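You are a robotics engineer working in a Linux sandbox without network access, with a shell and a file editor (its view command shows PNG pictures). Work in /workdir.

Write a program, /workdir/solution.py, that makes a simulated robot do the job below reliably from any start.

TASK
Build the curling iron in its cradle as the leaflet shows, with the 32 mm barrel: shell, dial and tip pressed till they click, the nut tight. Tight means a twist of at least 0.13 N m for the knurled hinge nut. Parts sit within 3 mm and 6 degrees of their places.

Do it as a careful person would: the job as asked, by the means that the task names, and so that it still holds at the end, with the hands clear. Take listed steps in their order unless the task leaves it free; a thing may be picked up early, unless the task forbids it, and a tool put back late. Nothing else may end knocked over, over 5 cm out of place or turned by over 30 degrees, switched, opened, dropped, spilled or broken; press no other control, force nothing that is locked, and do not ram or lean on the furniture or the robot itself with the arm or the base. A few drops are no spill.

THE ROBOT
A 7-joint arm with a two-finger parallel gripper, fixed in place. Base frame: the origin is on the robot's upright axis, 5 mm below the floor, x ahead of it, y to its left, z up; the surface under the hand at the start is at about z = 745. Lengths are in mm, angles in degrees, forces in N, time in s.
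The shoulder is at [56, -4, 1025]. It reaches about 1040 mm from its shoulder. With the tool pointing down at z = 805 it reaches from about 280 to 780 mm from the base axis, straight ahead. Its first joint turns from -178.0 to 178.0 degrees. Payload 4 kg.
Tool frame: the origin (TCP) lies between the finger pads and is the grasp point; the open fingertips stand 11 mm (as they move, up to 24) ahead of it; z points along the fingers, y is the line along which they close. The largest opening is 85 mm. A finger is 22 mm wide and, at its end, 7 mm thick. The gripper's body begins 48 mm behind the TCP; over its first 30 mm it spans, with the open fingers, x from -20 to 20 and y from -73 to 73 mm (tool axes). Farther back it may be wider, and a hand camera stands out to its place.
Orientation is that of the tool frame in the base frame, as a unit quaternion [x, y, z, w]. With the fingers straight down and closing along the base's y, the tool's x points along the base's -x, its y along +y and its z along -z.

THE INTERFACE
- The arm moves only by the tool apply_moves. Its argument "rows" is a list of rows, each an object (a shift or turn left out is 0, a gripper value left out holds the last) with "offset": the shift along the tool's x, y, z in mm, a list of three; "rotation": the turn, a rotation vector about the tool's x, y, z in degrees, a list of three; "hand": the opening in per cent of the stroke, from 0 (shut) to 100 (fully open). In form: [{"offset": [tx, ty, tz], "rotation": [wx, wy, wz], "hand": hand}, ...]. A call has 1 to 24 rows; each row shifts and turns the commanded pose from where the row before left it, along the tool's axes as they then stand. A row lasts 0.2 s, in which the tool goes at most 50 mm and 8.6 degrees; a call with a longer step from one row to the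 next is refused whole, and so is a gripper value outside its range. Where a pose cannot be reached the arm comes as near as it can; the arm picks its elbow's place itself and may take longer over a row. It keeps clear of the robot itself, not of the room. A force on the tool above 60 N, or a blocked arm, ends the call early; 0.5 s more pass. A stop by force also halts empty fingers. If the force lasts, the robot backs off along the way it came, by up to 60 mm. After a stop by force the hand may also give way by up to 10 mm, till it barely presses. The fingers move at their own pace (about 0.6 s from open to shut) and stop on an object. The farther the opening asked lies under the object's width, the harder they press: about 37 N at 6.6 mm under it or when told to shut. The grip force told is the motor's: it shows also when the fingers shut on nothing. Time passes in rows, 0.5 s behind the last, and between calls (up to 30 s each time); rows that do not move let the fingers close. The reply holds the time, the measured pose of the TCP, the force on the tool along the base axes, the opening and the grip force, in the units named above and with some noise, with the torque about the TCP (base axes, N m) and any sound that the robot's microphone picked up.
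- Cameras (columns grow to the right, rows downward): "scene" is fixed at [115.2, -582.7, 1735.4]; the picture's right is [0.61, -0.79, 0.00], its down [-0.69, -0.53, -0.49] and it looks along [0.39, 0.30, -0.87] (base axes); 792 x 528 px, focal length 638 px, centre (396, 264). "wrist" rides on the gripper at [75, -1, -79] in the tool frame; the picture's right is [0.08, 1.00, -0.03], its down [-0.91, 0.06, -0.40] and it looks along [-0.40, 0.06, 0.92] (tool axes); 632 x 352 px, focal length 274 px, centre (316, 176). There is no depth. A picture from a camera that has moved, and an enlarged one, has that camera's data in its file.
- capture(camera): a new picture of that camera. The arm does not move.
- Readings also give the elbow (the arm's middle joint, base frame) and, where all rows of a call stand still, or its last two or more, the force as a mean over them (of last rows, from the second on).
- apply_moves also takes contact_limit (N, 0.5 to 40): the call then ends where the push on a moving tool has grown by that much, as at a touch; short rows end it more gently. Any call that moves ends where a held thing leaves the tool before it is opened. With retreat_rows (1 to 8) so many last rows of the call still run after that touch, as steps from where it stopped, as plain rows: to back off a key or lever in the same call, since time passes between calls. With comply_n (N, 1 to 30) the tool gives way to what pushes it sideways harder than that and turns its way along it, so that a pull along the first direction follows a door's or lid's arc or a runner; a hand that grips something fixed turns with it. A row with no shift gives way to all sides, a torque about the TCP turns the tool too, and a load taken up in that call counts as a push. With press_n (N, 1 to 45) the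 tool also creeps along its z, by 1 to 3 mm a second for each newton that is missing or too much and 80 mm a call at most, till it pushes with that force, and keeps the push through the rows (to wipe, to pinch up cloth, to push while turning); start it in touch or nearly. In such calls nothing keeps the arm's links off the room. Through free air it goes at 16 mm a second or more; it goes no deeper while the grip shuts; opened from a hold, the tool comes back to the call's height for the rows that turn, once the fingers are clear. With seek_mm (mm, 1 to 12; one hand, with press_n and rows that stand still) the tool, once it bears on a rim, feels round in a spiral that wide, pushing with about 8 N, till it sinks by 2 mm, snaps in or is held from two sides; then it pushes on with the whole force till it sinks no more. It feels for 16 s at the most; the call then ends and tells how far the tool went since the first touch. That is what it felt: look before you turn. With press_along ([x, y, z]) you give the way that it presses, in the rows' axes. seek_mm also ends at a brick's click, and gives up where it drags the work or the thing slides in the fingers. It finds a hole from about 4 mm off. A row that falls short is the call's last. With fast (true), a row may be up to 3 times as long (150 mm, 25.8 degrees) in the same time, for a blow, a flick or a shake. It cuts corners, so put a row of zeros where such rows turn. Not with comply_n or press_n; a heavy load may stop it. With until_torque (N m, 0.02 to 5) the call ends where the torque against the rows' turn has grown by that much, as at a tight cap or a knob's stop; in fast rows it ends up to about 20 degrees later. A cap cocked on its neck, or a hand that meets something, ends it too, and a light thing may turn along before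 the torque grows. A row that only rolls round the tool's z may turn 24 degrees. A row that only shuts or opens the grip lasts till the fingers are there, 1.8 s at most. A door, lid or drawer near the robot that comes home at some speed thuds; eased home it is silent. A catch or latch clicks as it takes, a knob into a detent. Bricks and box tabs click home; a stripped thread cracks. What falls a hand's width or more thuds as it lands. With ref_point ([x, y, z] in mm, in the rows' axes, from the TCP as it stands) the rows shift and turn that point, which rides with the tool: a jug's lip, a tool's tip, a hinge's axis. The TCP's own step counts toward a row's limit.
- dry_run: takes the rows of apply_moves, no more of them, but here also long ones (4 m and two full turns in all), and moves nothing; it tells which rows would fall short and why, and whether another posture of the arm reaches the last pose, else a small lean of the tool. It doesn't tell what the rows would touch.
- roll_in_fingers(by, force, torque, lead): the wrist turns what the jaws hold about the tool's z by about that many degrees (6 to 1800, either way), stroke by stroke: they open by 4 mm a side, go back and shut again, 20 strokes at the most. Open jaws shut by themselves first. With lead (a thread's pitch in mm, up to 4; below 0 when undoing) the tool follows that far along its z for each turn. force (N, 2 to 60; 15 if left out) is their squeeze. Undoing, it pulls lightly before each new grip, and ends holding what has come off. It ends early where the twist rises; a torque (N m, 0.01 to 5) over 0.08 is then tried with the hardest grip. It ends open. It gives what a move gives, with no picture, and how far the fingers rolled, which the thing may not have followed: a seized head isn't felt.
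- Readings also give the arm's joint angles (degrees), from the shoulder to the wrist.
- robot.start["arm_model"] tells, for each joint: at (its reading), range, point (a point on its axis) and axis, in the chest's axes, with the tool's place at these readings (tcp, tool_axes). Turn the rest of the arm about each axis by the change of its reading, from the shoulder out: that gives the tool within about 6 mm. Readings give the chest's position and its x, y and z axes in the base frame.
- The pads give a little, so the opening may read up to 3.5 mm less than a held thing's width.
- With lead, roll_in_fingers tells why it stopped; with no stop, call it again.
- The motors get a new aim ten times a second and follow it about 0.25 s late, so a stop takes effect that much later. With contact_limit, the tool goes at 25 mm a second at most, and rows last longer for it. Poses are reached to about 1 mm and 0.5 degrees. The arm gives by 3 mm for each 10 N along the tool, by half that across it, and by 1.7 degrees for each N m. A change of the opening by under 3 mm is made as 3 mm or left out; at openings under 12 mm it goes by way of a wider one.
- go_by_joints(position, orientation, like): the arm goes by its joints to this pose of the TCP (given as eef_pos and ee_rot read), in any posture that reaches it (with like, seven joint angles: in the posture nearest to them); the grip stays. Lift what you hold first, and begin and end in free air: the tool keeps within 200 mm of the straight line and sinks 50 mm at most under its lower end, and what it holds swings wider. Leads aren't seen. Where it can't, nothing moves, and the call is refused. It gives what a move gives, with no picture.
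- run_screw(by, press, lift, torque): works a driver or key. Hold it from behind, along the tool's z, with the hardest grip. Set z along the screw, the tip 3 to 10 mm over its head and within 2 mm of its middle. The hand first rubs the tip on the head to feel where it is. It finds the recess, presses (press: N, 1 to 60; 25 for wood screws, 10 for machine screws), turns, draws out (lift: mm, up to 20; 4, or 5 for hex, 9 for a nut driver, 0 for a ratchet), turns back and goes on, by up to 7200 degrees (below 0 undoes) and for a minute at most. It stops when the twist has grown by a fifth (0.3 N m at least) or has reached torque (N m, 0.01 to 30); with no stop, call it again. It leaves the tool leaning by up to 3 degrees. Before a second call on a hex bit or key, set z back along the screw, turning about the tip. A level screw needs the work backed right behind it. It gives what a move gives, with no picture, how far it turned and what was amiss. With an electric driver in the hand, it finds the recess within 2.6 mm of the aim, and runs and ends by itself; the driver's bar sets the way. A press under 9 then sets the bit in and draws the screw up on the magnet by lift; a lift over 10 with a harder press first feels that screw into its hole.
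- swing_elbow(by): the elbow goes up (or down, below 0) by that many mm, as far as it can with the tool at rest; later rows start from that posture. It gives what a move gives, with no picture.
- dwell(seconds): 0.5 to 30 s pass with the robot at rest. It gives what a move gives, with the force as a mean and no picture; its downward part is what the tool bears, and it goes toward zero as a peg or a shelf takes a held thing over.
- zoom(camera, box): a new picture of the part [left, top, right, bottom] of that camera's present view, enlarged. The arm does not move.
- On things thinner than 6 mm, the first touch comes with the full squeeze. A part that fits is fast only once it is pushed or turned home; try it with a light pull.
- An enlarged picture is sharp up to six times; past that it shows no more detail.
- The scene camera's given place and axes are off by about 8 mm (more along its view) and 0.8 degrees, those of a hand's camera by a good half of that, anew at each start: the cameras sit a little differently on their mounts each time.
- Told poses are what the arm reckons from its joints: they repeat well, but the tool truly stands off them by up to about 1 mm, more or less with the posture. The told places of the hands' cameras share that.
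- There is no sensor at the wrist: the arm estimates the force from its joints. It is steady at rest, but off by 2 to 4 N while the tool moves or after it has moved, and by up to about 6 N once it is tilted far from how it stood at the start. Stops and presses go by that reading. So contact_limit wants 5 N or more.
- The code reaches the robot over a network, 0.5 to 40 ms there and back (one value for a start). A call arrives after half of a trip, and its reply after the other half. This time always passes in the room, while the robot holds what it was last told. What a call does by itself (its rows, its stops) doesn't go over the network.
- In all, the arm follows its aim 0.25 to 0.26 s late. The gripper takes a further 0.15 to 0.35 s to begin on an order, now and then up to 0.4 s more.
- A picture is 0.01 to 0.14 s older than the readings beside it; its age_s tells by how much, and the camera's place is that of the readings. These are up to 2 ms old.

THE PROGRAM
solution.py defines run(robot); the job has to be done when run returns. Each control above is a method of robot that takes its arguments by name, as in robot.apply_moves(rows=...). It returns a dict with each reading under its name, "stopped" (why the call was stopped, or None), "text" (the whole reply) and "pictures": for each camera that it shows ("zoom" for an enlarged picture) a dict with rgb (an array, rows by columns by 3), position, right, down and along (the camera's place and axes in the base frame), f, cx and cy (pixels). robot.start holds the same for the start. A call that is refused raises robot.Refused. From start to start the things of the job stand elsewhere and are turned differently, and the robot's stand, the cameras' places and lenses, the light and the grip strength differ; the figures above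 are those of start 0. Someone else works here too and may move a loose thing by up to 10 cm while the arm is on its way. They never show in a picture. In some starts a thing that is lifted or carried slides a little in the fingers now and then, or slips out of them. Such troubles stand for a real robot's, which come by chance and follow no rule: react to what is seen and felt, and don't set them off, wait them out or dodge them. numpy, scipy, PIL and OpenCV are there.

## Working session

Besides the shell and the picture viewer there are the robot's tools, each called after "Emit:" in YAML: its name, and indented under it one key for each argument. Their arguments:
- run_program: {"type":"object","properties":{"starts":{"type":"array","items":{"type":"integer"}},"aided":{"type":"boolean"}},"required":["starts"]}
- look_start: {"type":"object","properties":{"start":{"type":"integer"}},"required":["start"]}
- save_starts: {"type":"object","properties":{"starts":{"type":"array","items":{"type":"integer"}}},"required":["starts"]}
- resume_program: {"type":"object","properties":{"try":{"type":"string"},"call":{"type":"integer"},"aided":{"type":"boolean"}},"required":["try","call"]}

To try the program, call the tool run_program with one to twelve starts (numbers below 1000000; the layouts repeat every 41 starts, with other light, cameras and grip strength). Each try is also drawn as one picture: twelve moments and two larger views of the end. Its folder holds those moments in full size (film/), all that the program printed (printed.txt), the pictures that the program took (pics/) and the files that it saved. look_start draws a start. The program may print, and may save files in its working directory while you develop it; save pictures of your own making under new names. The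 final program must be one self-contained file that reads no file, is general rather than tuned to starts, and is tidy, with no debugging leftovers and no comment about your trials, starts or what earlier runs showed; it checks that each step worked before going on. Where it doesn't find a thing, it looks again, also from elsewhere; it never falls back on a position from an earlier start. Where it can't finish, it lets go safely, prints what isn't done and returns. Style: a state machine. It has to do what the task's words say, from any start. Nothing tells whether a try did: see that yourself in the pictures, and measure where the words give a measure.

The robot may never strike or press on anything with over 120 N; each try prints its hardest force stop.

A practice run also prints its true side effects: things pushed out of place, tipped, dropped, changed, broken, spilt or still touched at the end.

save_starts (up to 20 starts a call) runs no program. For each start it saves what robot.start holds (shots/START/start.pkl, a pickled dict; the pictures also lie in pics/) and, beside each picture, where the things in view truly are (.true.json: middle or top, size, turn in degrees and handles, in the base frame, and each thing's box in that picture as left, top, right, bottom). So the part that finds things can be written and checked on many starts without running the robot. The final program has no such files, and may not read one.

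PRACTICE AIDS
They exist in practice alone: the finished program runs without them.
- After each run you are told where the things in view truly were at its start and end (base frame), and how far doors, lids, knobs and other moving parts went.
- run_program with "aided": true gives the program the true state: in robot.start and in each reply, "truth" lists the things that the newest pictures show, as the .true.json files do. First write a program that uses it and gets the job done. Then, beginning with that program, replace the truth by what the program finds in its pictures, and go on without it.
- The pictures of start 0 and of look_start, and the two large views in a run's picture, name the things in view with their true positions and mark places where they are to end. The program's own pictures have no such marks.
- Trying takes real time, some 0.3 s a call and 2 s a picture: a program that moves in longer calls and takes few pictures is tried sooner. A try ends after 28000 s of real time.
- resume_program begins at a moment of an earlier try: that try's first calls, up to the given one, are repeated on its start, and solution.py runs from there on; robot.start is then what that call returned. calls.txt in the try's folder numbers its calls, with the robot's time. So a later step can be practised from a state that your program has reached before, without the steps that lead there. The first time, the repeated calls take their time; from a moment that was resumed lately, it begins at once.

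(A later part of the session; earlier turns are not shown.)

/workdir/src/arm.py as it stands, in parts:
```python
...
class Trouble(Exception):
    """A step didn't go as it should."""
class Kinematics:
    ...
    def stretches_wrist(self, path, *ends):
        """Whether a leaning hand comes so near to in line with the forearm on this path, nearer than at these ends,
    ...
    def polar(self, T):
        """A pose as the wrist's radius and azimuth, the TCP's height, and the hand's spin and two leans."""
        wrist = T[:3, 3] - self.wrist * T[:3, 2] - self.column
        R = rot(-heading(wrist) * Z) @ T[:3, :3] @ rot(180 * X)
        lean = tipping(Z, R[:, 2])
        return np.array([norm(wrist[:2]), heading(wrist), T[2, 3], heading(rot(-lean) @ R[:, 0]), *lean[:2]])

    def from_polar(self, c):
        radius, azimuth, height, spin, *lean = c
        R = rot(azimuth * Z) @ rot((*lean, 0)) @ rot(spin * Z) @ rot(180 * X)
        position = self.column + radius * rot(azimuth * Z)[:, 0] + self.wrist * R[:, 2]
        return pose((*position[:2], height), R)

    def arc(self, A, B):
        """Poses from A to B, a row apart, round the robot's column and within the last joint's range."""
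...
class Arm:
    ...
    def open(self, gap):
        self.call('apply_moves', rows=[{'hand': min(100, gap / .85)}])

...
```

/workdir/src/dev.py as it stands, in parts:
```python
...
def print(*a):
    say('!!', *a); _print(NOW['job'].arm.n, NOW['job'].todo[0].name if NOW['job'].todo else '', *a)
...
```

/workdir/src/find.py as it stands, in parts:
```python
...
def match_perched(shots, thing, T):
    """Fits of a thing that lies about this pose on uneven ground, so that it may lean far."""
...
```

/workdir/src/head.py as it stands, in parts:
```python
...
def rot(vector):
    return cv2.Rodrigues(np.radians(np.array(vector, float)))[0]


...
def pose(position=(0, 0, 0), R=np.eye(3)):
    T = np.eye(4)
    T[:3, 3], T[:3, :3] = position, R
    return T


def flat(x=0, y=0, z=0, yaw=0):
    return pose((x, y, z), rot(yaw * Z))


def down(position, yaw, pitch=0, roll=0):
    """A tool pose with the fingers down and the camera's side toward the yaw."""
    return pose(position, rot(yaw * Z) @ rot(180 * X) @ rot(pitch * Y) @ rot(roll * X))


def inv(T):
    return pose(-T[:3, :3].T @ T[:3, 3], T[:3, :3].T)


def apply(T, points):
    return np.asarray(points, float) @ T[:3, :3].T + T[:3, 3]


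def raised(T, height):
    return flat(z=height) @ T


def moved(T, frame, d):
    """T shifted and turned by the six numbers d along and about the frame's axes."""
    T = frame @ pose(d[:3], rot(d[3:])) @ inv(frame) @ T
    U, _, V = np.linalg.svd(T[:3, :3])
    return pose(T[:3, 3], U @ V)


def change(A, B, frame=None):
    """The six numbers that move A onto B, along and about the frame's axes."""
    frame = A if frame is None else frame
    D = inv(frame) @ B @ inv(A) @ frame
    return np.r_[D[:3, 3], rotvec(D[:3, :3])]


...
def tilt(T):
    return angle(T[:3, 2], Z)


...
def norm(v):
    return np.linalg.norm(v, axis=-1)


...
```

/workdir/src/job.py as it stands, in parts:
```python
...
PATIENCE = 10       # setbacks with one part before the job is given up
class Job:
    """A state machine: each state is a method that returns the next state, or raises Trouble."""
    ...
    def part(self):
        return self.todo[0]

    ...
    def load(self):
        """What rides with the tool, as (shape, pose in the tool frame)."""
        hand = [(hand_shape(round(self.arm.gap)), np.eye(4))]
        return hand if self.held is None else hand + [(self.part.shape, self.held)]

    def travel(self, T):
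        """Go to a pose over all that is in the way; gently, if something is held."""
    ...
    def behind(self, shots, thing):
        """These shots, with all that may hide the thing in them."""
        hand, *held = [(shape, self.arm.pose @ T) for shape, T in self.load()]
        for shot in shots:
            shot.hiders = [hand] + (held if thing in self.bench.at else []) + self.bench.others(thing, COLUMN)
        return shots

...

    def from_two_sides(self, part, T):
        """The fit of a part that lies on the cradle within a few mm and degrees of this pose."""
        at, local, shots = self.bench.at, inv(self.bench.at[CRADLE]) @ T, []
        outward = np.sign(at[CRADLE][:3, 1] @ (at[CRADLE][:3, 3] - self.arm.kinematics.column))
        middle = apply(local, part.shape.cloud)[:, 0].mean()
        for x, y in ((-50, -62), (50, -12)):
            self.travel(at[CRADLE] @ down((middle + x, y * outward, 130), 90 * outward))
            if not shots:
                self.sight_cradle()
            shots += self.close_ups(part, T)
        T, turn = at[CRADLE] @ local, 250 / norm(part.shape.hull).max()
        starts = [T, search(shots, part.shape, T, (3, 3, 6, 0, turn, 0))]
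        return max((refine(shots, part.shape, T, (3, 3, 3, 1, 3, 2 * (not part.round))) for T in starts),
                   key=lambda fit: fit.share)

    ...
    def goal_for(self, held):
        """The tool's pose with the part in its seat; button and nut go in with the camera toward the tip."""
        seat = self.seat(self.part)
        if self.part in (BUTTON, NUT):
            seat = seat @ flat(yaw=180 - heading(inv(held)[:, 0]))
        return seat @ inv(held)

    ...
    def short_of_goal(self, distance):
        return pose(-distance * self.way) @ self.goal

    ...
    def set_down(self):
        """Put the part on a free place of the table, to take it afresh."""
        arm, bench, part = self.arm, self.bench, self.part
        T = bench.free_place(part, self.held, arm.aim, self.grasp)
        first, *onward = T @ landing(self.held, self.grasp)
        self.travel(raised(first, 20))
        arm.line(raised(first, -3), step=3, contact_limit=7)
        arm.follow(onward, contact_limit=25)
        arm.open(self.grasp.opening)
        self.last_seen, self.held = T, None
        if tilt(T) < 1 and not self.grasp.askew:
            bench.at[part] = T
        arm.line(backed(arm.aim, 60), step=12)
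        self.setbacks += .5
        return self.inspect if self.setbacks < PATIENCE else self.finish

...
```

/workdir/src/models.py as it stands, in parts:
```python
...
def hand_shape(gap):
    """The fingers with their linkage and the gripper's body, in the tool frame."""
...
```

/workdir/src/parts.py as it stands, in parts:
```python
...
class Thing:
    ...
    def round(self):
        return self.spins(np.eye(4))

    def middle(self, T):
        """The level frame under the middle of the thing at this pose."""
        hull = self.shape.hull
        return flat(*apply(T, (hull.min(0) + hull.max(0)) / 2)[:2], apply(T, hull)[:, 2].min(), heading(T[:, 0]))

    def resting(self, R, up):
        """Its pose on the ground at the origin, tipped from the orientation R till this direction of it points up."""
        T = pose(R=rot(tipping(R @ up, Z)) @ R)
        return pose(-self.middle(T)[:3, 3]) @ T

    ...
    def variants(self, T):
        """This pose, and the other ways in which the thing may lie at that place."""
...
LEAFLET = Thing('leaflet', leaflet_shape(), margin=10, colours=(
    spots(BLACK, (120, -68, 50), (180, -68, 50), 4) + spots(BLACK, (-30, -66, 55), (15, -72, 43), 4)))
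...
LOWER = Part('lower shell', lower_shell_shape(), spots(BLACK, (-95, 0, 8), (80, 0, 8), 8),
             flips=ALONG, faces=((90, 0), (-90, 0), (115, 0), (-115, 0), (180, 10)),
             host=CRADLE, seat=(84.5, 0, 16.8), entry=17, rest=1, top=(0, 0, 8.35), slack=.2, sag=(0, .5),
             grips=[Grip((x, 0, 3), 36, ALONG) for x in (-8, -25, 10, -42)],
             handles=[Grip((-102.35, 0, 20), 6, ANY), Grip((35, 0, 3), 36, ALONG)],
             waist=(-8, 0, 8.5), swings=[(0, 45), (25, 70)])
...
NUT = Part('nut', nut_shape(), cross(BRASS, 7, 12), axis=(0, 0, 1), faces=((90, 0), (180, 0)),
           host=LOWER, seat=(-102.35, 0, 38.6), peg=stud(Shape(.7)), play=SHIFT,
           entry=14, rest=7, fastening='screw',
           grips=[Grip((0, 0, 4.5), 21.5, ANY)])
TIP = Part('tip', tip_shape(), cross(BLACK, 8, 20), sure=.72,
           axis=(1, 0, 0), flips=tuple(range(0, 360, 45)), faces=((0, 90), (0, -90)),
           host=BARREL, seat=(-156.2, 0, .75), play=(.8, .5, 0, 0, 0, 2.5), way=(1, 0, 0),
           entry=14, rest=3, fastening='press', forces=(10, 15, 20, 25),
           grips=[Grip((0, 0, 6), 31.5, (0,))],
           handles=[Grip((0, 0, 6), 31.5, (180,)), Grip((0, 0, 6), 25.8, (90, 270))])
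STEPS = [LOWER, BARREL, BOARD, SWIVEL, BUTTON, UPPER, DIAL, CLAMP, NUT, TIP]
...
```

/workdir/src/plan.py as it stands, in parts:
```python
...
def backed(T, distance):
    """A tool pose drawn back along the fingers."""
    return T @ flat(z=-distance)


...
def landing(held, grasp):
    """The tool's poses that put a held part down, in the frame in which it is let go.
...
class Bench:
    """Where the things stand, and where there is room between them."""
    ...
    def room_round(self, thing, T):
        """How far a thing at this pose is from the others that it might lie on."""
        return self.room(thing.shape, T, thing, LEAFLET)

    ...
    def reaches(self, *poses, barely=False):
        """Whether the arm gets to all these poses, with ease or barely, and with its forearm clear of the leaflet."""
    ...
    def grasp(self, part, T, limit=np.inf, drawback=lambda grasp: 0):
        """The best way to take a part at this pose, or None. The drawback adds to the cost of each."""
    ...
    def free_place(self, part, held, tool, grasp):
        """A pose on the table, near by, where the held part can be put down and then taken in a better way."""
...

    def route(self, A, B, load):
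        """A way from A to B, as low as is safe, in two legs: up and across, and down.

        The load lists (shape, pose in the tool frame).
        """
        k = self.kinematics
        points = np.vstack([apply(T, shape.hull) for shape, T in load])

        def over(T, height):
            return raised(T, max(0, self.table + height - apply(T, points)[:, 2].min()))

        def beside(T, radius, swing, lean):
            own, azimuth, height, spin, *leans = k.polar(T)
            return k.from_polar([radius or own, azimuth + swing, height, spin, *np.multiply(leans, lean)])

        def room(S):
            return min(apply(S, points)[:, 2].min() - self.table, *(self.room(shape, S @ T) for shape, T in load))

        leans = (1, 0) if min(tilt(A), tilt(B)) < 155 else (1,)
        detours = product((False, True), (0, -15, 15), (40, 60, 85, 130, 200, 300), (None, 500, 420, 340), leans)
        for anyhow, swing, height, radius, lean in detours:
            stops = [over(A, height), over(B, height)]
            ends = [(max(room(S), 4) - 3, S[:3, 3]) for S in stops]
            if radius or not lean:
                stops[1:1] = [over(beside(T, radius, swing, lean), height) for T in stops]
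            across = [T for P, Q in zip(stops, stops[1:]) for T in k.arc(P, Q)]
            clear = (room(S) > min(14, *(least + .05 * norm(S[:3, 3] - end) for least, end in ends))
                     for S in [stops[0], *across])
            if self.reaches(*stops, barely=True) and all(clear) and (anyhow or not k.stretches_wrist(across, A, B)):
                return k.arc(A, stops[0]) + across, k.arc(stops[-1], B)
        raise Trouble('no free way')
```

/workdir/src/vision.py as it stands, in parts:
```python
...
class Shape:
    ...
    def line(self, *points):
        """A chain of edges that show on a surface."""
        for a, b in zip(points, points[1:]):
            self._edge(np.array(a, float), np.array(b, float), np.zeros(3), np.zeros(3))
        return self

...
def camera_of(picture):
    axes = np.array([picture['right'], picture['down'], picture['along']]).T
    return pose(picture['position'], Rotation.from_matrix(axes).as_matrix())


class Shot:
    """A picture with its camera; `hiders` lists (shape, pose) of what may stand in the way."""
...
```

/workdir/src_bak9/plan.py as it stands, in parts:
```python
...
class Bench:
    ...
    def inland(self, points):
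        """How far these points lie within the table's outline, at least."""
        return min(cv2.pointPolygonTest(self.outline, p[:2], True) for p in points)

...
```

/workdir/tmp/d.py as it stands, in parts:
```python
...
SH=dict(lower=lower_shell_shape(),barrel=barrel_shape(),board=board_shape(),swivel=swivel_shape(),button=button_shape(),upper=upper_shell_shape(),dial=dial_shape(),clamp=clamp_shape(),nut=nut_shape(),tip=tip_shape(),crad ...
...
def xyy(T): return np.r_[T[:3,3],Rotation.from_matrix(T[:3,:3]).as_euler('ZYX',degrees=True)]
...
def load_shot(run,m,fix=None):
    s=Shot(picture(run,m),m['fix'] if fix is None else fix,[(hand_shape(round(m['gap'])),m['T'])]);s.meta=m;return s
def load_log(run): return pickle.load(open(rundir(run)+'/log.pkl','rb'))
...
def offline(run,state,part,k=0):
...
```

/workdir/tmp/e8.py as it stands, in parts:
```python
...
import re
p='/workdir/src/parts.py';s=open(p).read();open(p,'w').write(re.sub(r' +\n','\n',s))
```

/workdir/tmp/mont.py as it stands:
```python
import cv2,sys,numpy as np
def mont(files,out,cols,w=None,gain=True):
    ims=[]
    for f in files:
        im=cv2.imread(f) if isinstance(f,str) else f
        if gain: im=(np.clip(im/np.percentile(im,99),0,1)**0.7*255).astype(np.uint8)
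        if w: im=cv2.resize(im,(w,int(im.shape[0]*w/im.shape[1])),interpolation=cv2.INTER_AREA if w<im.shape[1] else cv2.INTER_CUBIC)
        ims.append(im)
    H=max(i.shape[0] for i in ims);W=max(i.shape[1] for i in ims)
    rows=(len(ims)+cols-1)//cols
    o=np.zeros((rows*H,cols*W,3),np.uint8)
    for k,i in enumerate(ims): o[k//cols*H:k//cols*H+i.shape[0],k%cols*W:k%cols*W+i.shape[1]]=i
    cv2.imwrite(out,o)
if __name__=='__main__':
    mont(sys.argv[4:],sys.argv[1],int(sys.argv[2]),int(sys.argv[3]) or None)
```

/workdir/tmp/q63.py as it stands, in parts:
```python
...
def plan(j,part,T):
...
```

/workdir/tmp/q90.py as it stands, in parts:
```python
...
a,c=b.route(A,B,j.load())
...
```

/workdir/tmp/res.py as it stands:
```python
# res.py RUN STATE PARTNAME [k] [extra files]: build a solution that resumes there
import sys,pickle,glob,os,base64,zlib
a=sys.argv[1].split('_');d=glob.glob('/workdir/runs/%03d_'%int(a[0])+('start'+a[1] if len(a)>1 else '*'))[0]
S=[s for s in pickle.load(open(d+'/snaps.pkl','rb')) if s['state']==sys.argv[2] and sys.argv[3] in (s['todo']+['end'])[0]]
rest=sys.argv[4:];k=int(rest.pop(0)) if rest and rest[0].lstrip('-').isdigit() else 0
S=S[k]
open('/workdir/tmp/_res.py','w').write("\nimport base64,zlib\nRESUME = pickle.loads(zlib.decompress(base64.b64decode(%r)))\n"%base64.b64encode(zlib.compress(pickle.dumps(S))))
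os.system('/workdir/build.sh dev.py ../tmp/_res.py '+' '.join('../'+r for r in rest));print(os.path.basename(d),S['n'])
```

View /workdir/tmp/a.png

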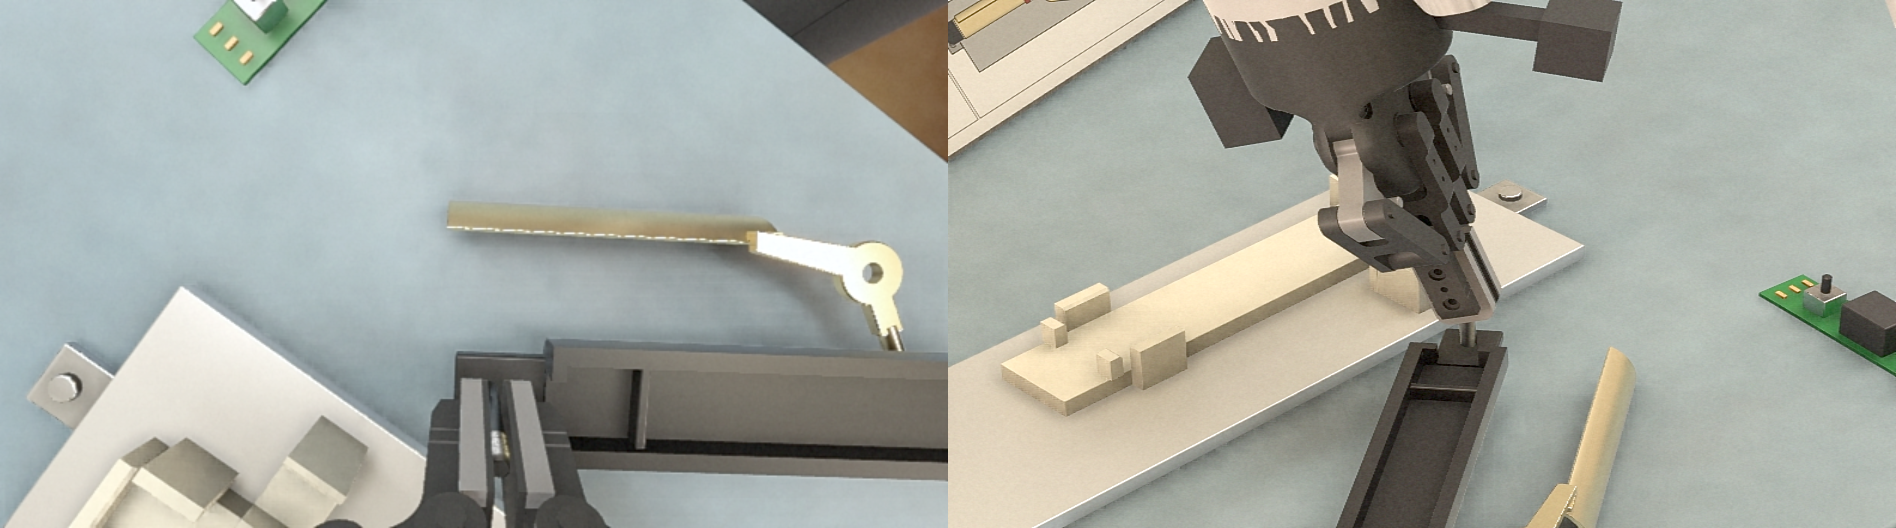

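```bash
cd /workdir && cat > tmp/e54.py <<'E'
def sub(f,a,b):
    s=open(f).read(); assert s.count(a)==1,(f,a,s.count(a)); open(f,'w').write(s.replace(a,b))
P='/workdir/src/plan.py'; J='/workdir/src/job.py'
s=open(P).read(); s=s[:s.index('    def route(self')]+'''    def route(self, A, B, load):
        """A way from A to B, as low as is safe, in two legs: up and across, and down.

        The load lists (shape, pose in the tool frame): the hand, and any part in it. The part is kept well over the
        table, so that it lands there if it slips. From a tight spot the way begins with a step aside.
        """
        k = self.kinematics
        points = np.vstack([apply(T, shape.hull) for shape, T in load])
        middles = [apply(T, shape.cloud).mean(0) for shape, T in load[1:]]

        def over(T, height):
            return raised(T, max(0, self.table + height - apply(T, points)[:, 2].min()))

        def beside(T, radius, swing, lean):
            own, azimuth, height, spin, *leans = k.polar(T)
            return k.from_polar([radius or own, azimuth + swing, height, spin, *np.multiply(leans, lean)])

        def room(S):
            return min(apply(S, points)[:, 2].min() - self.table, *(self.room(shape, S @ T) for shape, T in load))

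        def from_edge(*poses):
            return min([80, *(inland(self.outline, apply(S, middles)) for S in poses if middles)])

        leans = (1, 0) if min(tilt(A), tilt(B)) < 155 else (1,)
        detours = list(product((0, -15, 15), (40, 60, 85, 130, 200, 300), (None, 500, 420, 340), leans))
        for care, (swing, height, radius, lean) in product((2, 1, 0) if middles else (1, 0), detours):
            stops = [over(A, height), over(B, height)]
            ends = [(max(room(S), 4) - 3, S[:3, 3]) for S in stops]
            if radius or not lean:
                stops[1:1] = [over(beside(T, radius, swing, lean), height) for T in stops]
            across = [T for P, Q in zip(stops, stops[1:]) for T in k.arc(P, Q)]
            clear = (room(S) > min(14, *(least + .05 * norm(S[:3, 3] - end) for least, end in ends))
                     for S in [stops[0], *across])
            if ((care < 2 or from_edge(*across) > from_edge(A, B) - 15) and self.reaches(*stops, barely=True)
                    and all(clear) and not (care and k.stretches_wrist(across, A, B))):
                return k.arc(A, stops[0]) + across, k.arc(stops[-1], B)
        lifted = over(A, 60)
        aside = max((pose(20 * rot(yaw * Z)[:, 0]) @ lifted for yaw in range(0, 360, 30)),
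                    key=lambda S: (self.reaches(S, barely=True), room(S)))
        if room(lifted) > min(14, room(aside) - 4):
            raise Trouble('no free way')
        there, descent = self.route(aside, B, load)
        return k.arc(A, lifted) + k.arc(lifted, aside) + there, descent

'''
open(P,'w').write(s)
sub(J,'''    def from_two_sides(self''','''    def sight_swing(self):
        """Measure the lower shell that hangs by its stud. Tells whether it has swung about it."""
        shots = self.behind([self.arm.shot()], LOWER)
        T = self.arm.pose @ self.held
        stud = T @ pose(NUT.seat)
        poses = [moved(T, stud, (0, 0, 0, 0, 0, turn)) for turn in sorted(range(-48, 49, 4), key=abs)]
        fit = match(shots, LOWER, poses)
        turn = change(T, fit.pose)[5]
        swung = abs(turn) > 3 and fit.share > max(.5, match(shots, LOWER, [T]).share + .15)
        if swung:
            self.held = inv(self.arm.pose) @ moved(T, stud, (0, 0, 0, 0, 0, turn))
        return swung

    def from_two_sides(self''')
sub(J,'''        self.travel(raised(first, 20))
        arm.line(raised(first, -3)''','''        self.travel(raised(first, 20))
        self.setbacks += .5
        if part is LOWER and self.grasp.width < 10 and self.setbacks < PATIENCE and self.sight_swing():
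            return self.set_down
        arm.line(raised(first, -3)''')
sub(J,'''        arm.line(backed(arm.aim, 60), step=12)
        self.setbacks += .5
''','''        arm.line(backed(arm.aim, 60), step=12)
''')
E
tail -c 200 src/plan.py | cat -A | tail -3; python3 tmp/e54.py && python3 tmp/q90.py | grep -v '^\[\[' ; cat > tmp/q93.py <<'E'
exec(open('/workdir/tmp/d.py').read())
j=offline('116_479','set_down','lower')
b='runs/117_start479/pics/171_wrist'
p=json.load(open(b+'.json'));p['rgb']=cv2.imread(b+'.png')[...,::-1]
def shot(box=None):
    j.arm.pose=camera_of(p)@inv(j.arm.mount); return Shot(p,j.arm.camera_fix,[(hand_shape(6),j.arm.pose)])
j.arm.shot=shot
_m=match
def match(*a):
    f=_m(*a); print(len(a[2]),f.share,f.count,xyy(f.pose)); return f
t=time.time(); print(j.sight_swing(),xyy(j.arm.pose@j.held),time.time()-t); print(j.sight_swing())
T=j.bench.free_place(LOWER,j.held,j.arm.pose,j.grasp); print(xyy(T),time.time()-t)
# yaws of stud grips
import collections
c=collections.Counter()
for f in sorted(glob.glob('runs/0[5-9]*/snaps.pkl')):
    for s in pickle.load(open(f,'rb')):
        if s['state']=='set_down' and s['todo'][0]=='lower shell' and s['grasp'][1]==6: c[tuple(xyy(s['grasp'][0])[3:].round().astype(int).tolist())]+=1
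print(c)
E
python3 tmp/q93.py
```

```text
                return k.arc(A, stops[0]) + across, k.arc(stops[-1], B)$
        raise Trouble('no free way')$
$
[-104.83    0.     45.84    0.    -10.    180.  ] (6, 20, False, 0) [677.34 -69.96 779.4   51.96   7.88  -6.16] room 6.399999999999996 shell -9.746472021486454
[ 455.18 -207.15  733.56 -133.19    0.      0.  ] [ 511.89  -10.31  799.4  -122.88   -8.4     5.43]
0 [np.float64(27.6), np.float64(-9.7)] True
25 [np.float64(24.6), np.float64(-9.7)] True
60 [np.float64(32.6), np.float64(-9.7)] True
85 [np.float64(37.9), np.float64(-9.7)] True
130 [np.float64(50.0), np.float64(-8.7)] True
200 [60.0, np.float64(-4.6)] True
31
--- clamp
[431. -15. 785. -55.  -0.   0.] [ 458. -182.  759.  111.    0.    0.] inland -3 mid 69
[431. -15. 845. -55.  -0.   0.] [ 458. -182.  819.  111.    0.    0.] inland -3 mid 69
[449. -16. 845. -38.  -0.  -0.] [ 494. -196.  819.  126.    0.    0.] inland -9 mid 99
[466. -17. 845. -22.  -0.  -0.] [ 529. -205.  819.  142.    0.    0.] inland -8 mid 128
[484. -17. 845.  -5.  -0.  -0.] [ 562. -210.  819.  157.    0.    0.] inland 0 mid 155
[502. -18. 845.  11.  -0.  -0.] [ 592. -210.  819.  173.    0.    0.] inland 17 mid 179
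[519. -19. 845.  27.  -0.  -0.] [ 617. -207.  819. -172.   -0.    0.] inland 39 mid 201
[537. -20. 845.  44.  -0.  -0.] [ 638. -203.  819. -157.   -0.    0.] inland 70 mid 219
[555. -21. 845.  60.  -0.  -0.] [ 653. -197.  819. -141.   -0.    0.] inland 108 mid 233
[572. -22. 845.  77.  -0.  -0.] [ 661. -193.  819. -126.   -0.    0.] inland 151 mid 244
[590. -23. 845.  93.  -0.  -0.] [ 665. -190.  819. -110.   -0.    0.] inland 196 mid 251
[599. -24. 842. 101.  -0.  -0.] [ 665. -190.  816. -103.   -0.    0.] inland 219 mid 254
25 0.968 500 [ 504.26 -184.28  755.38  111.18   -0.53   -0.31]
1 0.37174721189591076 269 [ 535.27 -177.44  755.93   99.17   -0.59   -0.16]
True [ 505.48 -183.52  755.81  111.18   -0.53   -0.3 ] 1.6751060485839844
25 0.962 500 [ 504.25 -184.28  755.39  111.17   -0.53   -0.3 ]
False
[550.23 249.56 733.96  69.57   0.     0.  ] 17.38169288635254
Counter({(-45, -20, 180): 7, (105, -20, 180): 6, (-105, -40, -180): 5, (-45, -30, 180): 5, (15, -20, 180): 3, (45, -20, 180): 3, (105, -40, 180): 3, (90, -40, 180): 2, (0, 0, 180): 1, (-120, -30, -180): 1, (-30, -20, 180): 1})
```

```bash
cd /workdir && cat > tmp/e55.py <<'E'
def sub(f,a,b):
    s=open(f).read(); assert s.count(a)==1,(f,a,s.count(a)); open(f,'w').write(s.replace(a,b))
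P='/workdir/src/plan.py'; J='/workdir/src/job.py'
sub(J,'''        first, *onward = T @ landing(self.held, self.grasp)
        self.travel(raised(first, 20))
        self.setbacks += .5
        if part is LOWER and self.grasp.width < 10 and self.setbacks < PATIENCE and self.sight_swing():
            return self.set_down
''','''        by_stud = part is LOWER and self.grasp.width < 10
        for _ in range(3):
            first, *onward = T @ landing(self.held, self.grasp)
            self.travel(raised(first, 20))
            if not (by_stud and self.sight_swing()):
                break
''')
sub(J,'''        arm.line(backed(arm.aim, 60), step=12)
''','''        arm.line(backed(arm.aim, 60), step=12)
        self.setbacks += .5
''')
E
python3 tmp/e55.py
cat > tmp/q94.py <<'E'
# planning chain on saved benches, with the part displaced at random
exec(open('/workdir/tmp/d.py').read())
seed,secs=int(sys.argv[1]),float(sys.argv[2]); rng=np.random.default_rng(seed)
runs=[]
for f in sorted(glob.glob('runs/0[5-9]*/snaps.pkl')):
    S=pickle.load(open(f,'rb'))
    if S[0]['n']==0 and any(s['state']=='approach' and s['todo'][:1]==['tip'] and s.get('outline') is not None for s in S):
        m=re.match(r'runs/(\d+)_start(\d+)',f); runs.append(m[1]+'_'+m[2])
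def chain(j,part,say=lambda *a:0):
    b,arm=j.bench,j.arm; notes=[]
    def go(T,tag):
        a,c=b.route(arm.aim,T,j.load())
        if j.held is not None:
            mid=[inland(b.outline,[apply(S@j.held,part.shape.cloud).mean(0)]) for S in [arm.aim,*a,*c]]
            h=max(apply(S@j.held,part.shape.hull)[:,2].min()-b.table for S in a)
            notes.append((tag,round(mid[0]),round(min(mid)),round(h)))
        arm.aim=T
    for n in range(4):
        stage='grasp'
        try:
            g=j.grasp=b.grasp(part,b.at[part],drawback=j.drawback)
            if not g: return 'no grasp',notes
            arm.reply['finger_gap']=g.opening; G=b.at[part]@g.tool
            stage='approach'; go(backed(G,90),stage)
            j.held=inv(g.tool); b.at.pop(part); arm.aim=raised(G,25); arm.reply['finger_gap']=g.width
            if g.final:
                stage='carry'; j.goal=j.goal_for(j.held)
                try:
                    go(raised(j.short_of_goal(part.entry),30 if part is TIP else 18),stage); return 'ok',notes
                except Trouble: notes.append(('nocarry',0,0,0))
            stage='place'; T=b.free_place(part,j.held,arm.aim,g); first=T@inv(j.held)
            stage='set_down'; go(raised(first,20),stage)
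            j.held=None; b.at[part]=T; arm.aim=backed(first,60)
        except Trouble as e: return stage+': '+str(e),notes
    return 'loop',notes
def setup(run,part,d):
    j=offline(run,'approach',part.name); b=j.bench
    if part not in b.at: return
    T=b.at[part]; T=flat(*d[:2])@moved(T,part.middle(T),(0,0,0,0,0,d[2]))
    if b.room_round(part,T)<3 or b.room(part.shape,T,part)<-10 or inland(b.outline,apply(T,part.shape.hull))<5: return
    b.at[part]=T; return j
if secs:
  out=[];t0=time.time()
  while time.time()-t0<secs:
    run=rng.choice(runs); part=STEPS[rng.choice([0,0,1,2,3,4,5,5,6,7,7,8,9])]
    d=np.r_[rng.uniform(30,100)*rot(rng.uniform(0,360)*Z)[:2,0],rng.uniform(-15,15)]
    j=setup(run,part,d)
    if not j: continue
    T=j.bench.at[part]; room=j.bench.room(part.shape,T,part); t=time.time()
    r,notes=chain(j,part); out.append((str(run),part.name,d,r,notes,norm(part.middle(T)[:2,3]),room,time.time()-t))
    pickle.dump(out,open(f'tmp/mc{seed}.pkl','wb'))
E
cat > tmp/q95.py <<'E'
import pickle,sys,collections,numpy as np
O=[o for s in sys.argv[1:] for o in pickle.load(open(f'/workdir/tmp/mc{s}.pkl','rb'))]
print(len(O),len({o[0] for o in O}),collections.Counter(o[3] for o in O))
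for o in O:
    if o[3]!='ok' or any(n[2]<min(n[1],40)-15 or n[3]>140 for n in o[4]): print(o[0],o[1],o[2].round().tolist(),o[3],o[4],'r %.0f room %.0f cpu %.0f'%o[5:])
E
export OMP_NUM_THREADS=1 OPENBLAS_NUM_THREADS=1; (timeout 560 python3 tmp/q94.py 1 420 & timeout 560 python3 tmp/q94.py 2 420; wait); python3 tmp/q95.py 1 2 | cut -c1-200 | head -70
```

```text
Traceback (most recent call last):
  File "/workdir/tmp/q94.py", line 7, in <module>
    if S[0]['n']==0 and any(s['state']=='approach' and s['todo'][:1]==['tip'] and s.get('outline') is not None for s in S):
       ~^^^
IndexError: list index out of range
Traceback (most recent call last):
  File "/workdir/tmp/q94.py", line 7, in <module>
    if S[0]['n']==0 and any(s['state']=='approach' and s['todo'][:1]==['tip'] and s.get('outline') is not None for s in S):
       ~^^^
IndexError: list index out of range
Traceback (most recent call last):
  File "/workdir/tmp/q95.py", line 2, in <module>
    O=[o for s in sys.argv[1:] for o in pickle.load(open(f'/workdir/tmp/mc{s}.pkl','rb'))]
                                                    ~~~~^^^^^^^^^^^^^^^^^^^^^^^^^^^^^^^^
FileNotFoundError: [Errno 2] No such file or directory: '/workdir/tmp/mc1.pkl'
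```

```bash
cd /workdir && sed -i "s/    if S\[0\]\['n'\]==0/    if S and S[0]['n']==0/" tmp/q94.py; export OMP_NUM_THREADS=1 OPENBLAS_NUM_THREADS=1; (timeout 560 python3 tmp/q94.py 1 420 & timeout 560 python3 tmp/q94.py 2 420; wait); python3 tmp/q95.py 1 2 | cut -c1-200 | head -70
```

```text
1150 121 Counter({'ok': 1147, 'no grasp': 2, 'approach: no free way': 1})
057_211 lower shell [72.0, 25.0, 2.0] ok [('set_down', 194, 79, 200), ('carry', 125, 125, 85)] r 905 room 7 cpu 11
064_272 lower shell [81.0, 6.0, 4.0] ok [('set_down', 181, 181, 300), ('carry', 329, 235, 60)] r 795 room -1 cpu 3
057_211 button [90.0, 30.0, 7.0] no grasp [] r 790 room -1 cpu 4
064_272 lower shell [17.0, 82.0, -3.0] ok [('carry', 280, 270, 200)] r 698 room 11 cpu 0
074_121 upper shell [17.0, -51.0, 8.0] approach: no free way [('set_down', 137, 81, 434)] r 724 room 38 cpu 9
074_75 lower shell [61.0, 25.0, -14.0] no grasp [] r 949 room 19 cpu 1
074_75 lower shell [-54.0, 6.0, 11.0] ok [('set_down', 256, -92, 130), ('carry', 132, 132, 60)] r 867 room 13 cpu 4
```

```bash
cd /workdir && export OMP_NUM_THREADS=1 OPENBLAS_NUM_THREADS=1; cat > tmp/q96.py <<'E'
import sys; sys.argv=['',1,0]
exec(open('/workdir/tmp/q94.py').read())
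O=[o for s in (1,2) for o in pickle.load(open(f'/workdir/tmp/mc{s}.pkl','rb'))]
_r=Bench.route
def route(self,A,B,load):
    k=self.kinematics; print('  route',k.polar(A).round(),k.polar(B).round(),[round(self.room(s,A@T)) for s,T in load],[round(self.room(s,B@T)) for s,T in load],self.reaches(A,barely=True),self.reaches(B,barely=True))
    a,c=_r(self,A,B,load); print('     via',k.polar(a[len(a)//2]).round(),len(a)); return a,c
Bench.route=route
for o in O:
    if o[3]!='ok' or any(n[2]<0 or n[3]>250 for n in o[4]):
        part=BY[o[1]]; j=setup(o[0],part,o[2]); print(o[0],o[1],xyy(j.bench.at[part]).round(),'in leaflet frame',xyy(inv(j.bench.at[LEAFLET])@j.bench.at[part]).round()); print(chain(j,part))
E
cat > tmp/q97.py <<'E'
import sys; sys.argv=['',1,0]
exec(open('/workdir/tmp/q94.py').read())
s=open('src_bak14/plan.py').read(); exec('class Old(Bench):\n'+s[s.index('    def route(self'):])
n=0
for run in runs:
    for part in STEPS:
        try: j=offline(run,'carry',part.name)
        except IndexError: continue
        b=j.bench; j.goal=j.goal_for(j.held); B=raised(j.short_of_goal(part.entry),30 if part is TIP else 18); r=[]
        for f in (Old.route,Bench.route):
            a,c=f(b,j.arm.aim,B,j.load())
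            r.append((round(min(inland(b.outline,[apply(S@j.held,part.shape.cloud).mean(0)]) for S in a)),round(max(apply(S@j.held,part.shape.hull)[:,2].min()-b.table for S in a))))
        n+=1
        if r[0]!=r[1] or r[1][0]<30: print(run,part.name,r)
print(n)
E
(timeout 500 python3 tmp/q96.py > tmp/o1.txt 2>&1 & timeout 500 python3 tmp/q97.py > tmp/o2.txt 2>&1; wait); cut -c1-200 tmp/o1.txt; tail -40 tmp/o2.txt
```

```text
064_272 lower shell [ 387. -679.  736.  136.    0.    0.] in leaflet frame [250. -26.  -0. -81.   0.   0.]
  route [ 560.  -63. 1122.  -90.   -0.   -0.] [485. -77. 832.  33.  22. -34.] [60] [38] True True
     via [520. -70. 970. -25.  11. -18.] 20
  route [534. -73. 788.  30.  20. -35.] [535. -96. 784.  72.  38. -12.] [4, -1] [44, 48] True True
     via [ 535.  -78. 1064.   39.   24.  -30.] 16
  route [ 525. -100.  810.   76.   39.  -10.] [ 656.  -74.  852. -129.    0.    0.] [24] [60] True True
     via [591. -87. 831. -26.  19.  -5.] 29
  route [ 656.  -74.  787. -129.    0.    0.] [490. -56. 814. -80.   0.   0.] [60, 50] [27, 16] True True
     via [ 500.  -68.  822. -113.    0.    0.] 15
('ok', [('set_down', 181, 181, 300), ('carry', 329, 235, 60)])
057_211 button [ 551. -566.  739.    7.    0.   -0.] in leaflet frame [228.   8.   0. 124.   0.   0.]
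('no grasp', [])
074_121 upper shell [  75. -720.  754.   96.    0.  180.] in leaflet frame [ 403. -376.   17. -131.    0. -180.]
  route [697. -73. 866.  30.   0.   0.] [337. -94. 819.   9.   8. -49.] [60] [46] True True
     via [506. -84. 841.  19.   4. -26.] 18
  route [405. -92. 786.   8.   7. -50.] [ 715.  -59.  760.   67. -116.   49.] [25, 41] [-7, 15] True False
     via [ 500.  -49. 1159.   57.   -0.   -0.] 49
  route [ 736.  -55.  705.   63. -113.   56.] [663. -89. 857.  97.   4.   0.] [16] [60] False True
('approach: no free way', [('set_down', 137, 81, 434)])
074_75 lower shell [ 776. -526.  743.  177.   -0.    0.] in leaflet frame [259.  68.  -1. -91.  -0.   0.]
('no grasp', [])
074_75 lower shell [ 662. -550.  743. -159.   -0.    0.] in leaflet frame [288. -45.  -1. -66.  -0.   0.]
  route [ 559.  -63. 1121.  -90.   -0.   -0.] [696. -60. 841.  79.  38. -12.] [60] [35] True True
     via [630. -61. 976.  -2.  20.  -7.] 28
  route [716. -56. 797.  75.  37. -15.] [573. -66. 793. 141.  29.  28.] [21, 13] [40, 28] True True
     via [500. -73. 969.  91.   0.  -0.] 33
  route [601. -68. 819. 144.  28.  29.] [453. -47. 858. -56.  -0.   0.] [26] [55] True True
     via [527. -58. 838.  44.  14.  15.] 29
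  route [453. -47. 793. -56.  -0.   0.] [509. -26. 820. -67.  -0.   0.] [40, 32] [27, 16] True True
     via [481. -36. 828. -62.  -0.   0.] 7
('ok', [('set_down', 256, -92, 130), ('carry', 132, 132, 60)])
072_39 clamp [(-37, 82), (118, 85)]
072_39 tip [(43, 48), (103, 60)]
072_72 upper shell [(64, 83), (107, 83)]
072_80 board [(60, 60), (111, 85)]
072_80 button [(29, 66), (29, 66)]
072_80 upper shell [(-3, 83), (112, 83)]
072_80 clamp [(-37, 82), (118, 85)]
072_80 tip [(42, 48), (102, 60)]
074_113 upper shell [(61, 83), (105, 83)]
074_121 board [(23, 60), (98, 85)]
074_121 button [(26, 66), (26, 66)]
074_121 upper shell [(-5, 83), (99, 85)]
074_121 clamp [(-38, 82), (117, 85)]
074_121 tip [(36, 48), (96, 60)]
074_70 dial [(-1, 83), (130, 85)]
074_70 clamp [(8, 82), (124, 85)]
074_73 upper shell [(27, 83), (131, 83)]
074_73 tip [(26, 48), (87, 60)]
074_74 lower shell [(43, 60), (107, 85)]
074_74 board [(6, 57), (110, 60)]
074_74 upper shell [(58, 83), (173, 83)]
074_74 tip [(41, 48), (88, 60)]
074_75 tip [(5, 48), (41, 60)]
074_76 upper shell [(53, 83), (199, 83)]
074_77 dial [(-11, 83), (114, 85)]
080_81 tip [(-50, 48), (71, 60)]
082_116 tip [(7, 48), (43, 60)]
083_0 lower shell [(26, 60), (117, 85)]
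083_1 board [(39, 56), (202, 60)]
083_1 dial [(63, 82), (88, 82)]
083_10 swivel [(50, 56), (114, 60)]
083_11 board [(-33, 56), (46, 60)]
083_11 tip [(11, 48), (67, 60)]
083_7 board [(16, 56), (68, 60)]
083_7 tip [(35, 48), (61, 60)]
083_8 32 mm barrel [(-86, 83), (129, 85)]
083_8 clamp [(-4, 82), (78, 85)]
083_9 board [(12, 56), (37, 60)]
083_9 upper shell [(61, 83), (252, 83)]
1210
```

```bash
cd /workdir && export OMP_NUM_THREADS=1 OPENBLAS_NUM_THREADS=1; python3 - <<'E'
import re
R=[eval(l[l.index('['):]) for l in open('/workdir/tmp/o2.txt') if '[' in l]
print(len(R),'changed',sum(a!=b for a,b in R),'old<10',sum(a[0]<10 for a,b in R),'new<10',sum(b[0]<10 for a,b in R),'new height>100',sum(b[1]>100 for a,b in R),'old',sum(a[1]>100 for a,b in R))
E
grep -E ", (1[0-9][0-9]|[23][0-9][0-9])\)\]" tmp/o2.txt | head; cat > tmp/q98.py <<'E'
exec(open('/workdir/tmp/d.py').read())
run='116_479';L=load_log(run);j=offline(run,'look_for_part','lower')
for i in range(16,51):
    e=L[i]
    if e['share']<.55: continue
    room=j.bench.room_round(LOWER,e['T'])
    if room>-3: print(i,'%.2f room %.0f'%(e['share'],room),xyy(e['T']).round()); continue
    shots=[load_shot(run,m) for m in e['shots']]
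    for s in shots: s.hiders+= [(SH[n],K) for n,K in e['hiders'] if n in SH]
    t=time.time();f=max(match_perched(shots,LOWER,raised(e['T'],8)),key=lambda f:f.share*(f.count>80))
    print(i,'%.2f room %.0f'%(e['share'],room),xyy(e['T']).round(),'-> %.2f'%f.share,f.count,xyy(f.pose).round(),'room %.0f %.1fs'%(j.bench.room_round(LOWER,f.pose),time.time()-t))
E
python3 tmp/q98.py
```

```text
184 changed 176 old<10 59 new<10 0 new height>100 0 old 0
16 0.63 room 3 [ 504. -182.  752.  105.   -0.   90.]
20 0.60 room 3 [ 504. -182.  752.  105.   -0.   90.]
23 0.60 room 3 [ 504. -181.  752.  105.   -0.   90.]
24 0.59 room 4 [ 528. -204.  752.  -76.   -0.   90.]
25 0.63 room 3 [ 504. -181.  752.  105.   -0.   90.]
26 0.59 room 4 [ 521. -177.  752.  105.   -0.  -90.]
27 0.69 room -4 [ 527. -175.  758.  -75.    0.  115.] -> 0.73 372 [ 527. -174.  751.  -75.    2.  118.] room -4 2.0s
28 0.64 room -2 [ 531. -189.  758.  -75.    0.  115.]
31 0.57 room -5 [ 524. -166.  758.  -75.    0.  115.] -> 0.72 447 [ 528. -175.  779.  -75.    2.   99.] room 10 2.0s
34 0.66 room 4 [ 531. -195.  766.  -75.    0.  115.]
37 0.60 room 8 [ 511. -180.  759.  105.   -0.   90.]
40 0.62 room 1 [ 512. -180.  765.  104.   -0.  115.]
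43 0.62 room 8 [ 511. -180.  760.  105.   -0.   90.]
44 0.66 room -1 [ 526. -175.  765.  -75.   -0.  115.]
45 0.58 room 4 [ 527. -204.  760.  -76.   -0.   90.]
46 0.60 room 12 [ 530. -190.  765.  105.   -0. -115.]
47 0.66 room 3 [ 530. -190.  765.  -75.    0.  115.]
49 0.63 room 1 [ 512. -180.  765.  104.   -0.  115.]
50 0.63 room 3 [ 534. -207.  766.  -75.   -0.  115.]
```

```bash
cd /workdir && export OMP_NUM_THREADS=1 OPENBLAS_NUM_THREADS=1; cat > tmp/q99.py <<'E'
exec(open('/workdir/tmp/d.py').read())
run='116_479';L=load_log(run);j=offline(run,'look_for_part','lower')
def S(i):
    e=L[i];shots=[load_shot(run,m) for m in e['shots']]
    for s in shots: s.hiders+= [(SH[n],K) for n,K in e['hiders'] if n in SH]
    return shots
T=flat(508.7,-180.2,755,105)@pose(R=rot(-102*X))
f=max(match_perched(S(89),LOWER,T),key=lambda f:f.share*(f.count>80)); print('true',f.share,xyy(f.pose))
for roll in (100,104):
  LOWER.faces=((90,0),(-90,0),(115,0),(-115,0),(roll,0),(-roll,0),(180,10)); LOWER.__dict__.pop('tumbled',None)
  for i in (16,20,23,24,26,27,29):
    g=match(S(i),LOWER,LOWER.variants(L[i]['T0'])); print(roll,i,'%.2f'%g.share,xyy(g.pose).round())
  R=rot(-roll*X); K=LOWER.middle(f.pose)@LOWER.resting(R,R[2])
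  for i in (16,26): g=match(S(i),LOWER,LOWER.variants(K)); print('  at the place',i,'%.2f'%g.share,xyy(g.pose).round())
E
python3 tmp/q99.py
```

```text
true 0.8197674418604651 [ 506.25 -180.95  769.9    97.61   -7.16 -136.45]
100 16 0.63 [ 504. -182.  752.  105.   -0.   90.]
100 20 0.96 [ 509. -180.  755.  105.    0.  100.]
100 23 0.94 [ 509. -180.  755.  105.    0.  100.]
100 24 0.59 [ 528. -204.  752.  -76.   -0.   90.]
100 26 0.59 [ 521. -177.  752.  105.   -0.  -90.]
100 27 0.69 [ 527. -175.  758.  -75.    0.  115.]
100 29 0.55 [ 535. -188.  752.  105.   -0.  -90.]
  at the place 16 0.20 [ 495. -180.  720.   96.   -0.   -0.]
  at the place 26 0.20 [ 494. -177.  720.   95.    0.   -0.]
104 16 0.63 [ 504. -182.  752.  105.   -0.   90.]
104 20 0.94 [ 510. -180.  755.  105.    0.  104.]
104 23 0.93 [ 510. -180.  755.  105.    0.  104.]
104 24 0.59 [ 528. -204.  752.  -76.   -0.   90.]
104 26 0.59 [ 521. -177.  752.  105.   -0.  -90.]
104 27 0.69 [ 527. -175.  758.  -75.    0.  115.]
104 29 0.55 [ 535. -188.  752.  105.   -0.  -90.]
  at the place 16 0.20 [ 495. -180.  720.   96.   -0.   -0.]
  at the place 26 0.20 [ 494. -177.  720.   95.    0.   -0.]
```

```bash
cd /workdir && cat > tmp/e56.py <<'E'
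def sub(f,a,b):
    s=open(f).read(); assert s.count(a)==1,(f,a,s.count(a)); open(f,'w').write(s.replace(a,b))
sub('/workdir/src/parts.py',"faces=((90, 0), (-90, 0), (115, 0), (-115, 0), (180, 10)),","faces=((90, 0), (-90, 0), (115, 0), (-115, 0), (102, 0), (-102, 0), (180, 10)),")
E
python3 tmp/e56.py; cat > tmp/x32.py <<'E'

# practice only: stop once the lower shell is in
_ap = Job.approach
def approach(self):
    return _ap(self) if self.part is LOWER else None
Job.approach = approach
E
python3 tmp/res.py 116_479 set_down lower 0 tmp/x32.py
```

```text
116_start479 138
```

Emit:
resume_program:
  try: "116_start479"
  call: 138

```text
start 479: the program ran to its end; ended at 292 s after 60 calls; force stops 0; side effects: none; picture: runs/118_start479/film.png
truly, at the start (base frame, mm): lower handle shell middle [601.0, -553.0, 758.0], turned -139.0 degrees; medium barrel middle [697.0, 151.0, 750.0], turned 92.0 degrees; control board middle [425.0, -391.0, 752.0], turned -20.0 degrees; cord swivel middle [435.0, -508.0, 743.0], turned -117.0 degrees; power button middle [590.0, -19.0, 743.0], turned 159.0 degrees; iron clamp middle [465.0, -155.0, 747.0], turned 111.0 degrees; upper handle shell middle [367.0, -511.0, 742.0], turned -87.0 degrees; heat dial middle [495.0, 47.0, 741.0], turned -6.0 degrees; knurled hinge nut middle [663.0, -445.0, 741.0], turned -64.0 degrees; cool tip middle [565.0, 144.0, 749.0], turned -167.0 degrees
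truly, at the end (base frame, mm): lower handle shell middle [645.0, -277.0, 775.0], turned -103.0 degrees; medium barrel middle [697.0, 151.0, 750.0], turned 92.0 degrees; control board middle [425.0, -391.0, 752.0], turned -20.0 degrees; cord swivel middle [435.0, -508.0, 743.0], turned -117.0 degrees; power button middle [590.0, -19.0, 743.0], turned 159.0 degrees; iron clamp middle [464.0, -154.0, 747.0], turned 111.0 degrees; upper handle shell middle [367.0, -511.0, 742.0], turned -87.0 degrees; heat dial middle [495.0, 47.0, 741.0], turned -6.0 degrees; knurled hinge nut middle [663.0, -445.0, 741.0], turned -64.0 degrees; cool tip middle [565.0, 144.0, 749.0], turned -167.0 degrees; leaflet middle [913.0, -297.0, 866.0], turned -89.0 degrees
198 32 mm barrel Not done: 32 mm barrel, board, swivel, button, upper shell, dial, clamp, nut, tip.
cpu 22
```

```bash
cd /workdir && cut -c1-170 runs/118_start479/log.txt | head -14; python3 tmp/res.py 116_479 look_for_part lower 0 tmp/x32.py
```

```text
138 t200 cpu0 SET_DOWN lower shell 
   #0 sight_swing lower shell 1 0.95 [-4.73 30.09 -0.28  0.04  0.01 16.02]
   #1 sight_swing lower shell 1 0.36 [-1.71 -1.86  0.    0.03  0.01  3.53]
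   #2 sight_swing lower shell 1 0.92 [-0.64  2.93 -0.32 -0.   -0.    0.54]
      147 apply 7  F [1.6, -1.2, -0.5] gap 6.1 stopped in row 9 
149 t232 cpu16 INSPECT lower shell 
149 t232 cpu16 APPROACH lower shell 
   #3 sight lower shell 3 0.99 [-0.33  4.43 -0.28 -0.   -0.    0.53]
   #4 sight lower shell 3 0.99 [-0.17 -0.12  0.13 -0.   -0.    0.03]
162 t254 cpu21 TAKE lower shell polar [504. -22. 759. 118.   0.   0.] final True opening 50 width 36
      165 apply   F [2.01, -0.55, 1.21] gap 35.7  
   #5 sight_held lower shell 3 1.00 [ 0.69 -0.31 -0.09 -0.    0.61 -0.02]
   #6 sight_held lower shell 3 1.00 [ 0.79 -0.42 -0.72 -0.   -0.28  0.12]
170 t260 cpu21 CARRY lower shell 
116_start479 152
```

Emit:
resume_program:
  try: "116_start479"
  call: 152

```text
start 479: the program ran to its end; ended at 459 s after 130 calls; force stops 0; side effects: none; picture: runs/119_start479/film.png
truly, at the start (base frame, mm): lower handle shell middle [601.0, -553.0, 758.0], turned -139.0 degrees; medium barrel middle [697.0, 151.0, 750.0], turned 92.0 degrees; control board middle [425.0, -391.0, 752.0], turned -20.0 degrees; cord swivel middle [435.0, -508.0, 743.0], turned -117.0 degrees; power button middle [590.0, -19.0, 743.0], turned 159.0 degrees; iron clamp middle [465.0, -155.0, 747.0], turned 111.0 degrees; upper handle shell middle [367.0, -511.0, 742.0], turned -87.0 degrees; heat dial middle [495.0, 47.0, 741.0], turned -6.0 degrees; knurled hinge nut middle [663.0, -445.0, 741.0], turned -64.0 degrees; cool tip middle [565.0, 144.0, 749.0], turned -167.0 degrees
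truly, at the end (base frame, mm): lower handle shell middle [645.0, -277.0, 775.0], turned -102.0 degrees; medium barrel middle [697.0, 151.0, 750.0], turned 92.0 degrees; control board middle [425.0, -391.0, 752.0], turned -20.0 degrees; cord swivel middle [435.0, -508.0, 743.0], turned -117.0 degrees; power button middle [590.0, -19.0, 743.0], turned 159.0 degrees; iron clamp middle [462.0, -152.0, 747.0], turned 111.0 degrees; upper handle shell middle [367.0, -511.0, 742.0], turned -87.0 degrees; heat dial middle [495.0, 47.0, 741.0], turned -6.0 degrees; knurled hinge nut middle [663.0, -445.0, 741.0], turned -64.0 degrees; cool tip middle [565.0, 144.0, 749.0], turned -167.0 degrees; leaflet middle [913.0, -297.0, 866.0], turned -89.0 degrees
282 32 mm barrel Not done: 32 mm barrel, board, swivel, button, upper shell, dial, clamp, nut, tip.
cpu 82
```

```bash
cd /workdir && cat > tmp/x33.py <<'E'

# practice only: go on from the moved lower shell; stop once it is in
_ap = Job.approach
def approach(self):
    if not hasattr(self, 'begun'):
        self.begun = 1; self.arm.aim = self.arm.pose
        self.bench.at[LOWER] = flat(430, -681, self.bench.table, -18) @ flat(13.7)
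    return _ap(self) if self.part is LOWER else None
Job.approach = approach
E
python3 tmp/res.py 116_476 approach lower 0 tmp/x33.py
```

```text
116_start476 121
```

Emit:
resume_program:
  try: "115_start476"
  call: 147

```text
start 476: the program ran to its end; ended at 326 s after 72 calls; force stops 0; side effects: none; picture: runs/120_start476/film.png
truly, at the start (base frame, mm): lower handle shell middle [364.0, -721.0, 758.0], turned -23.0 degrees; medium barrel middle [658.0, -112.0, 750.0], turned 57.0 degrees; control board middle [145.0, -421.0, 752.0], turned 65.0 degrees; cord swivel middle [522.0, -2.0, 742.0], turned -84.0 degrees; power button middle [102.0, -574.0, 743.0], turned 30.0 degrees; iron clamp middle [344.0, -217.0, 747.0], turned -102.0 degrees; upper handle shell middle [233.0, -611.0, 742.0], turned -122.0 degrees; heat dial middle [93.0, -725.0, 741.0], turned -52.0 degrees; knurled hinge nut middle [620.0, 55.0, 741.0], turned 73.0 degrees; cool tip middle [649.0, 100.0, 749.0], turned -176.0 degrees; thin barrel middle [637.0, -7.0, 749.0], turned 41.0 degrees; thick barrel middle [756.0, -188.0, 753.0], turned 25.0 degrees
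truly, at the end (base frame, mm): lower handle shell middle [435.0, -414.0, 775.0], turned -133.0 degrees; medium barrel middle [658.0, -112.0, 750.0], turned 57.0 degrees; control board middle [145.0, -421.0, 752.0], turned 65.0 degrees; cord swivel middle [522.0, -2.0, 742.0], turned -84.0 degrees; power button middle [102.0, -574.0, 743.0], turned 30.0 degrees; iron clamp middle [344.0, -217.0, 747.0], turned -102.0 degrees; upper handle shell middle [233.0, -611.0, 742.0], turned -122.0 degrees; heat dial middle [93.0, -725.0, 741.0], turned -52.0 degrees; leaflet middle [626.0, -493.0, 866.0], turned -136.0 degrees
193 32 mm barrel Not done: 32 mm barrel, board, swivel, button, upper shell, dial, clamp, nut, tip.
cpu 19
```

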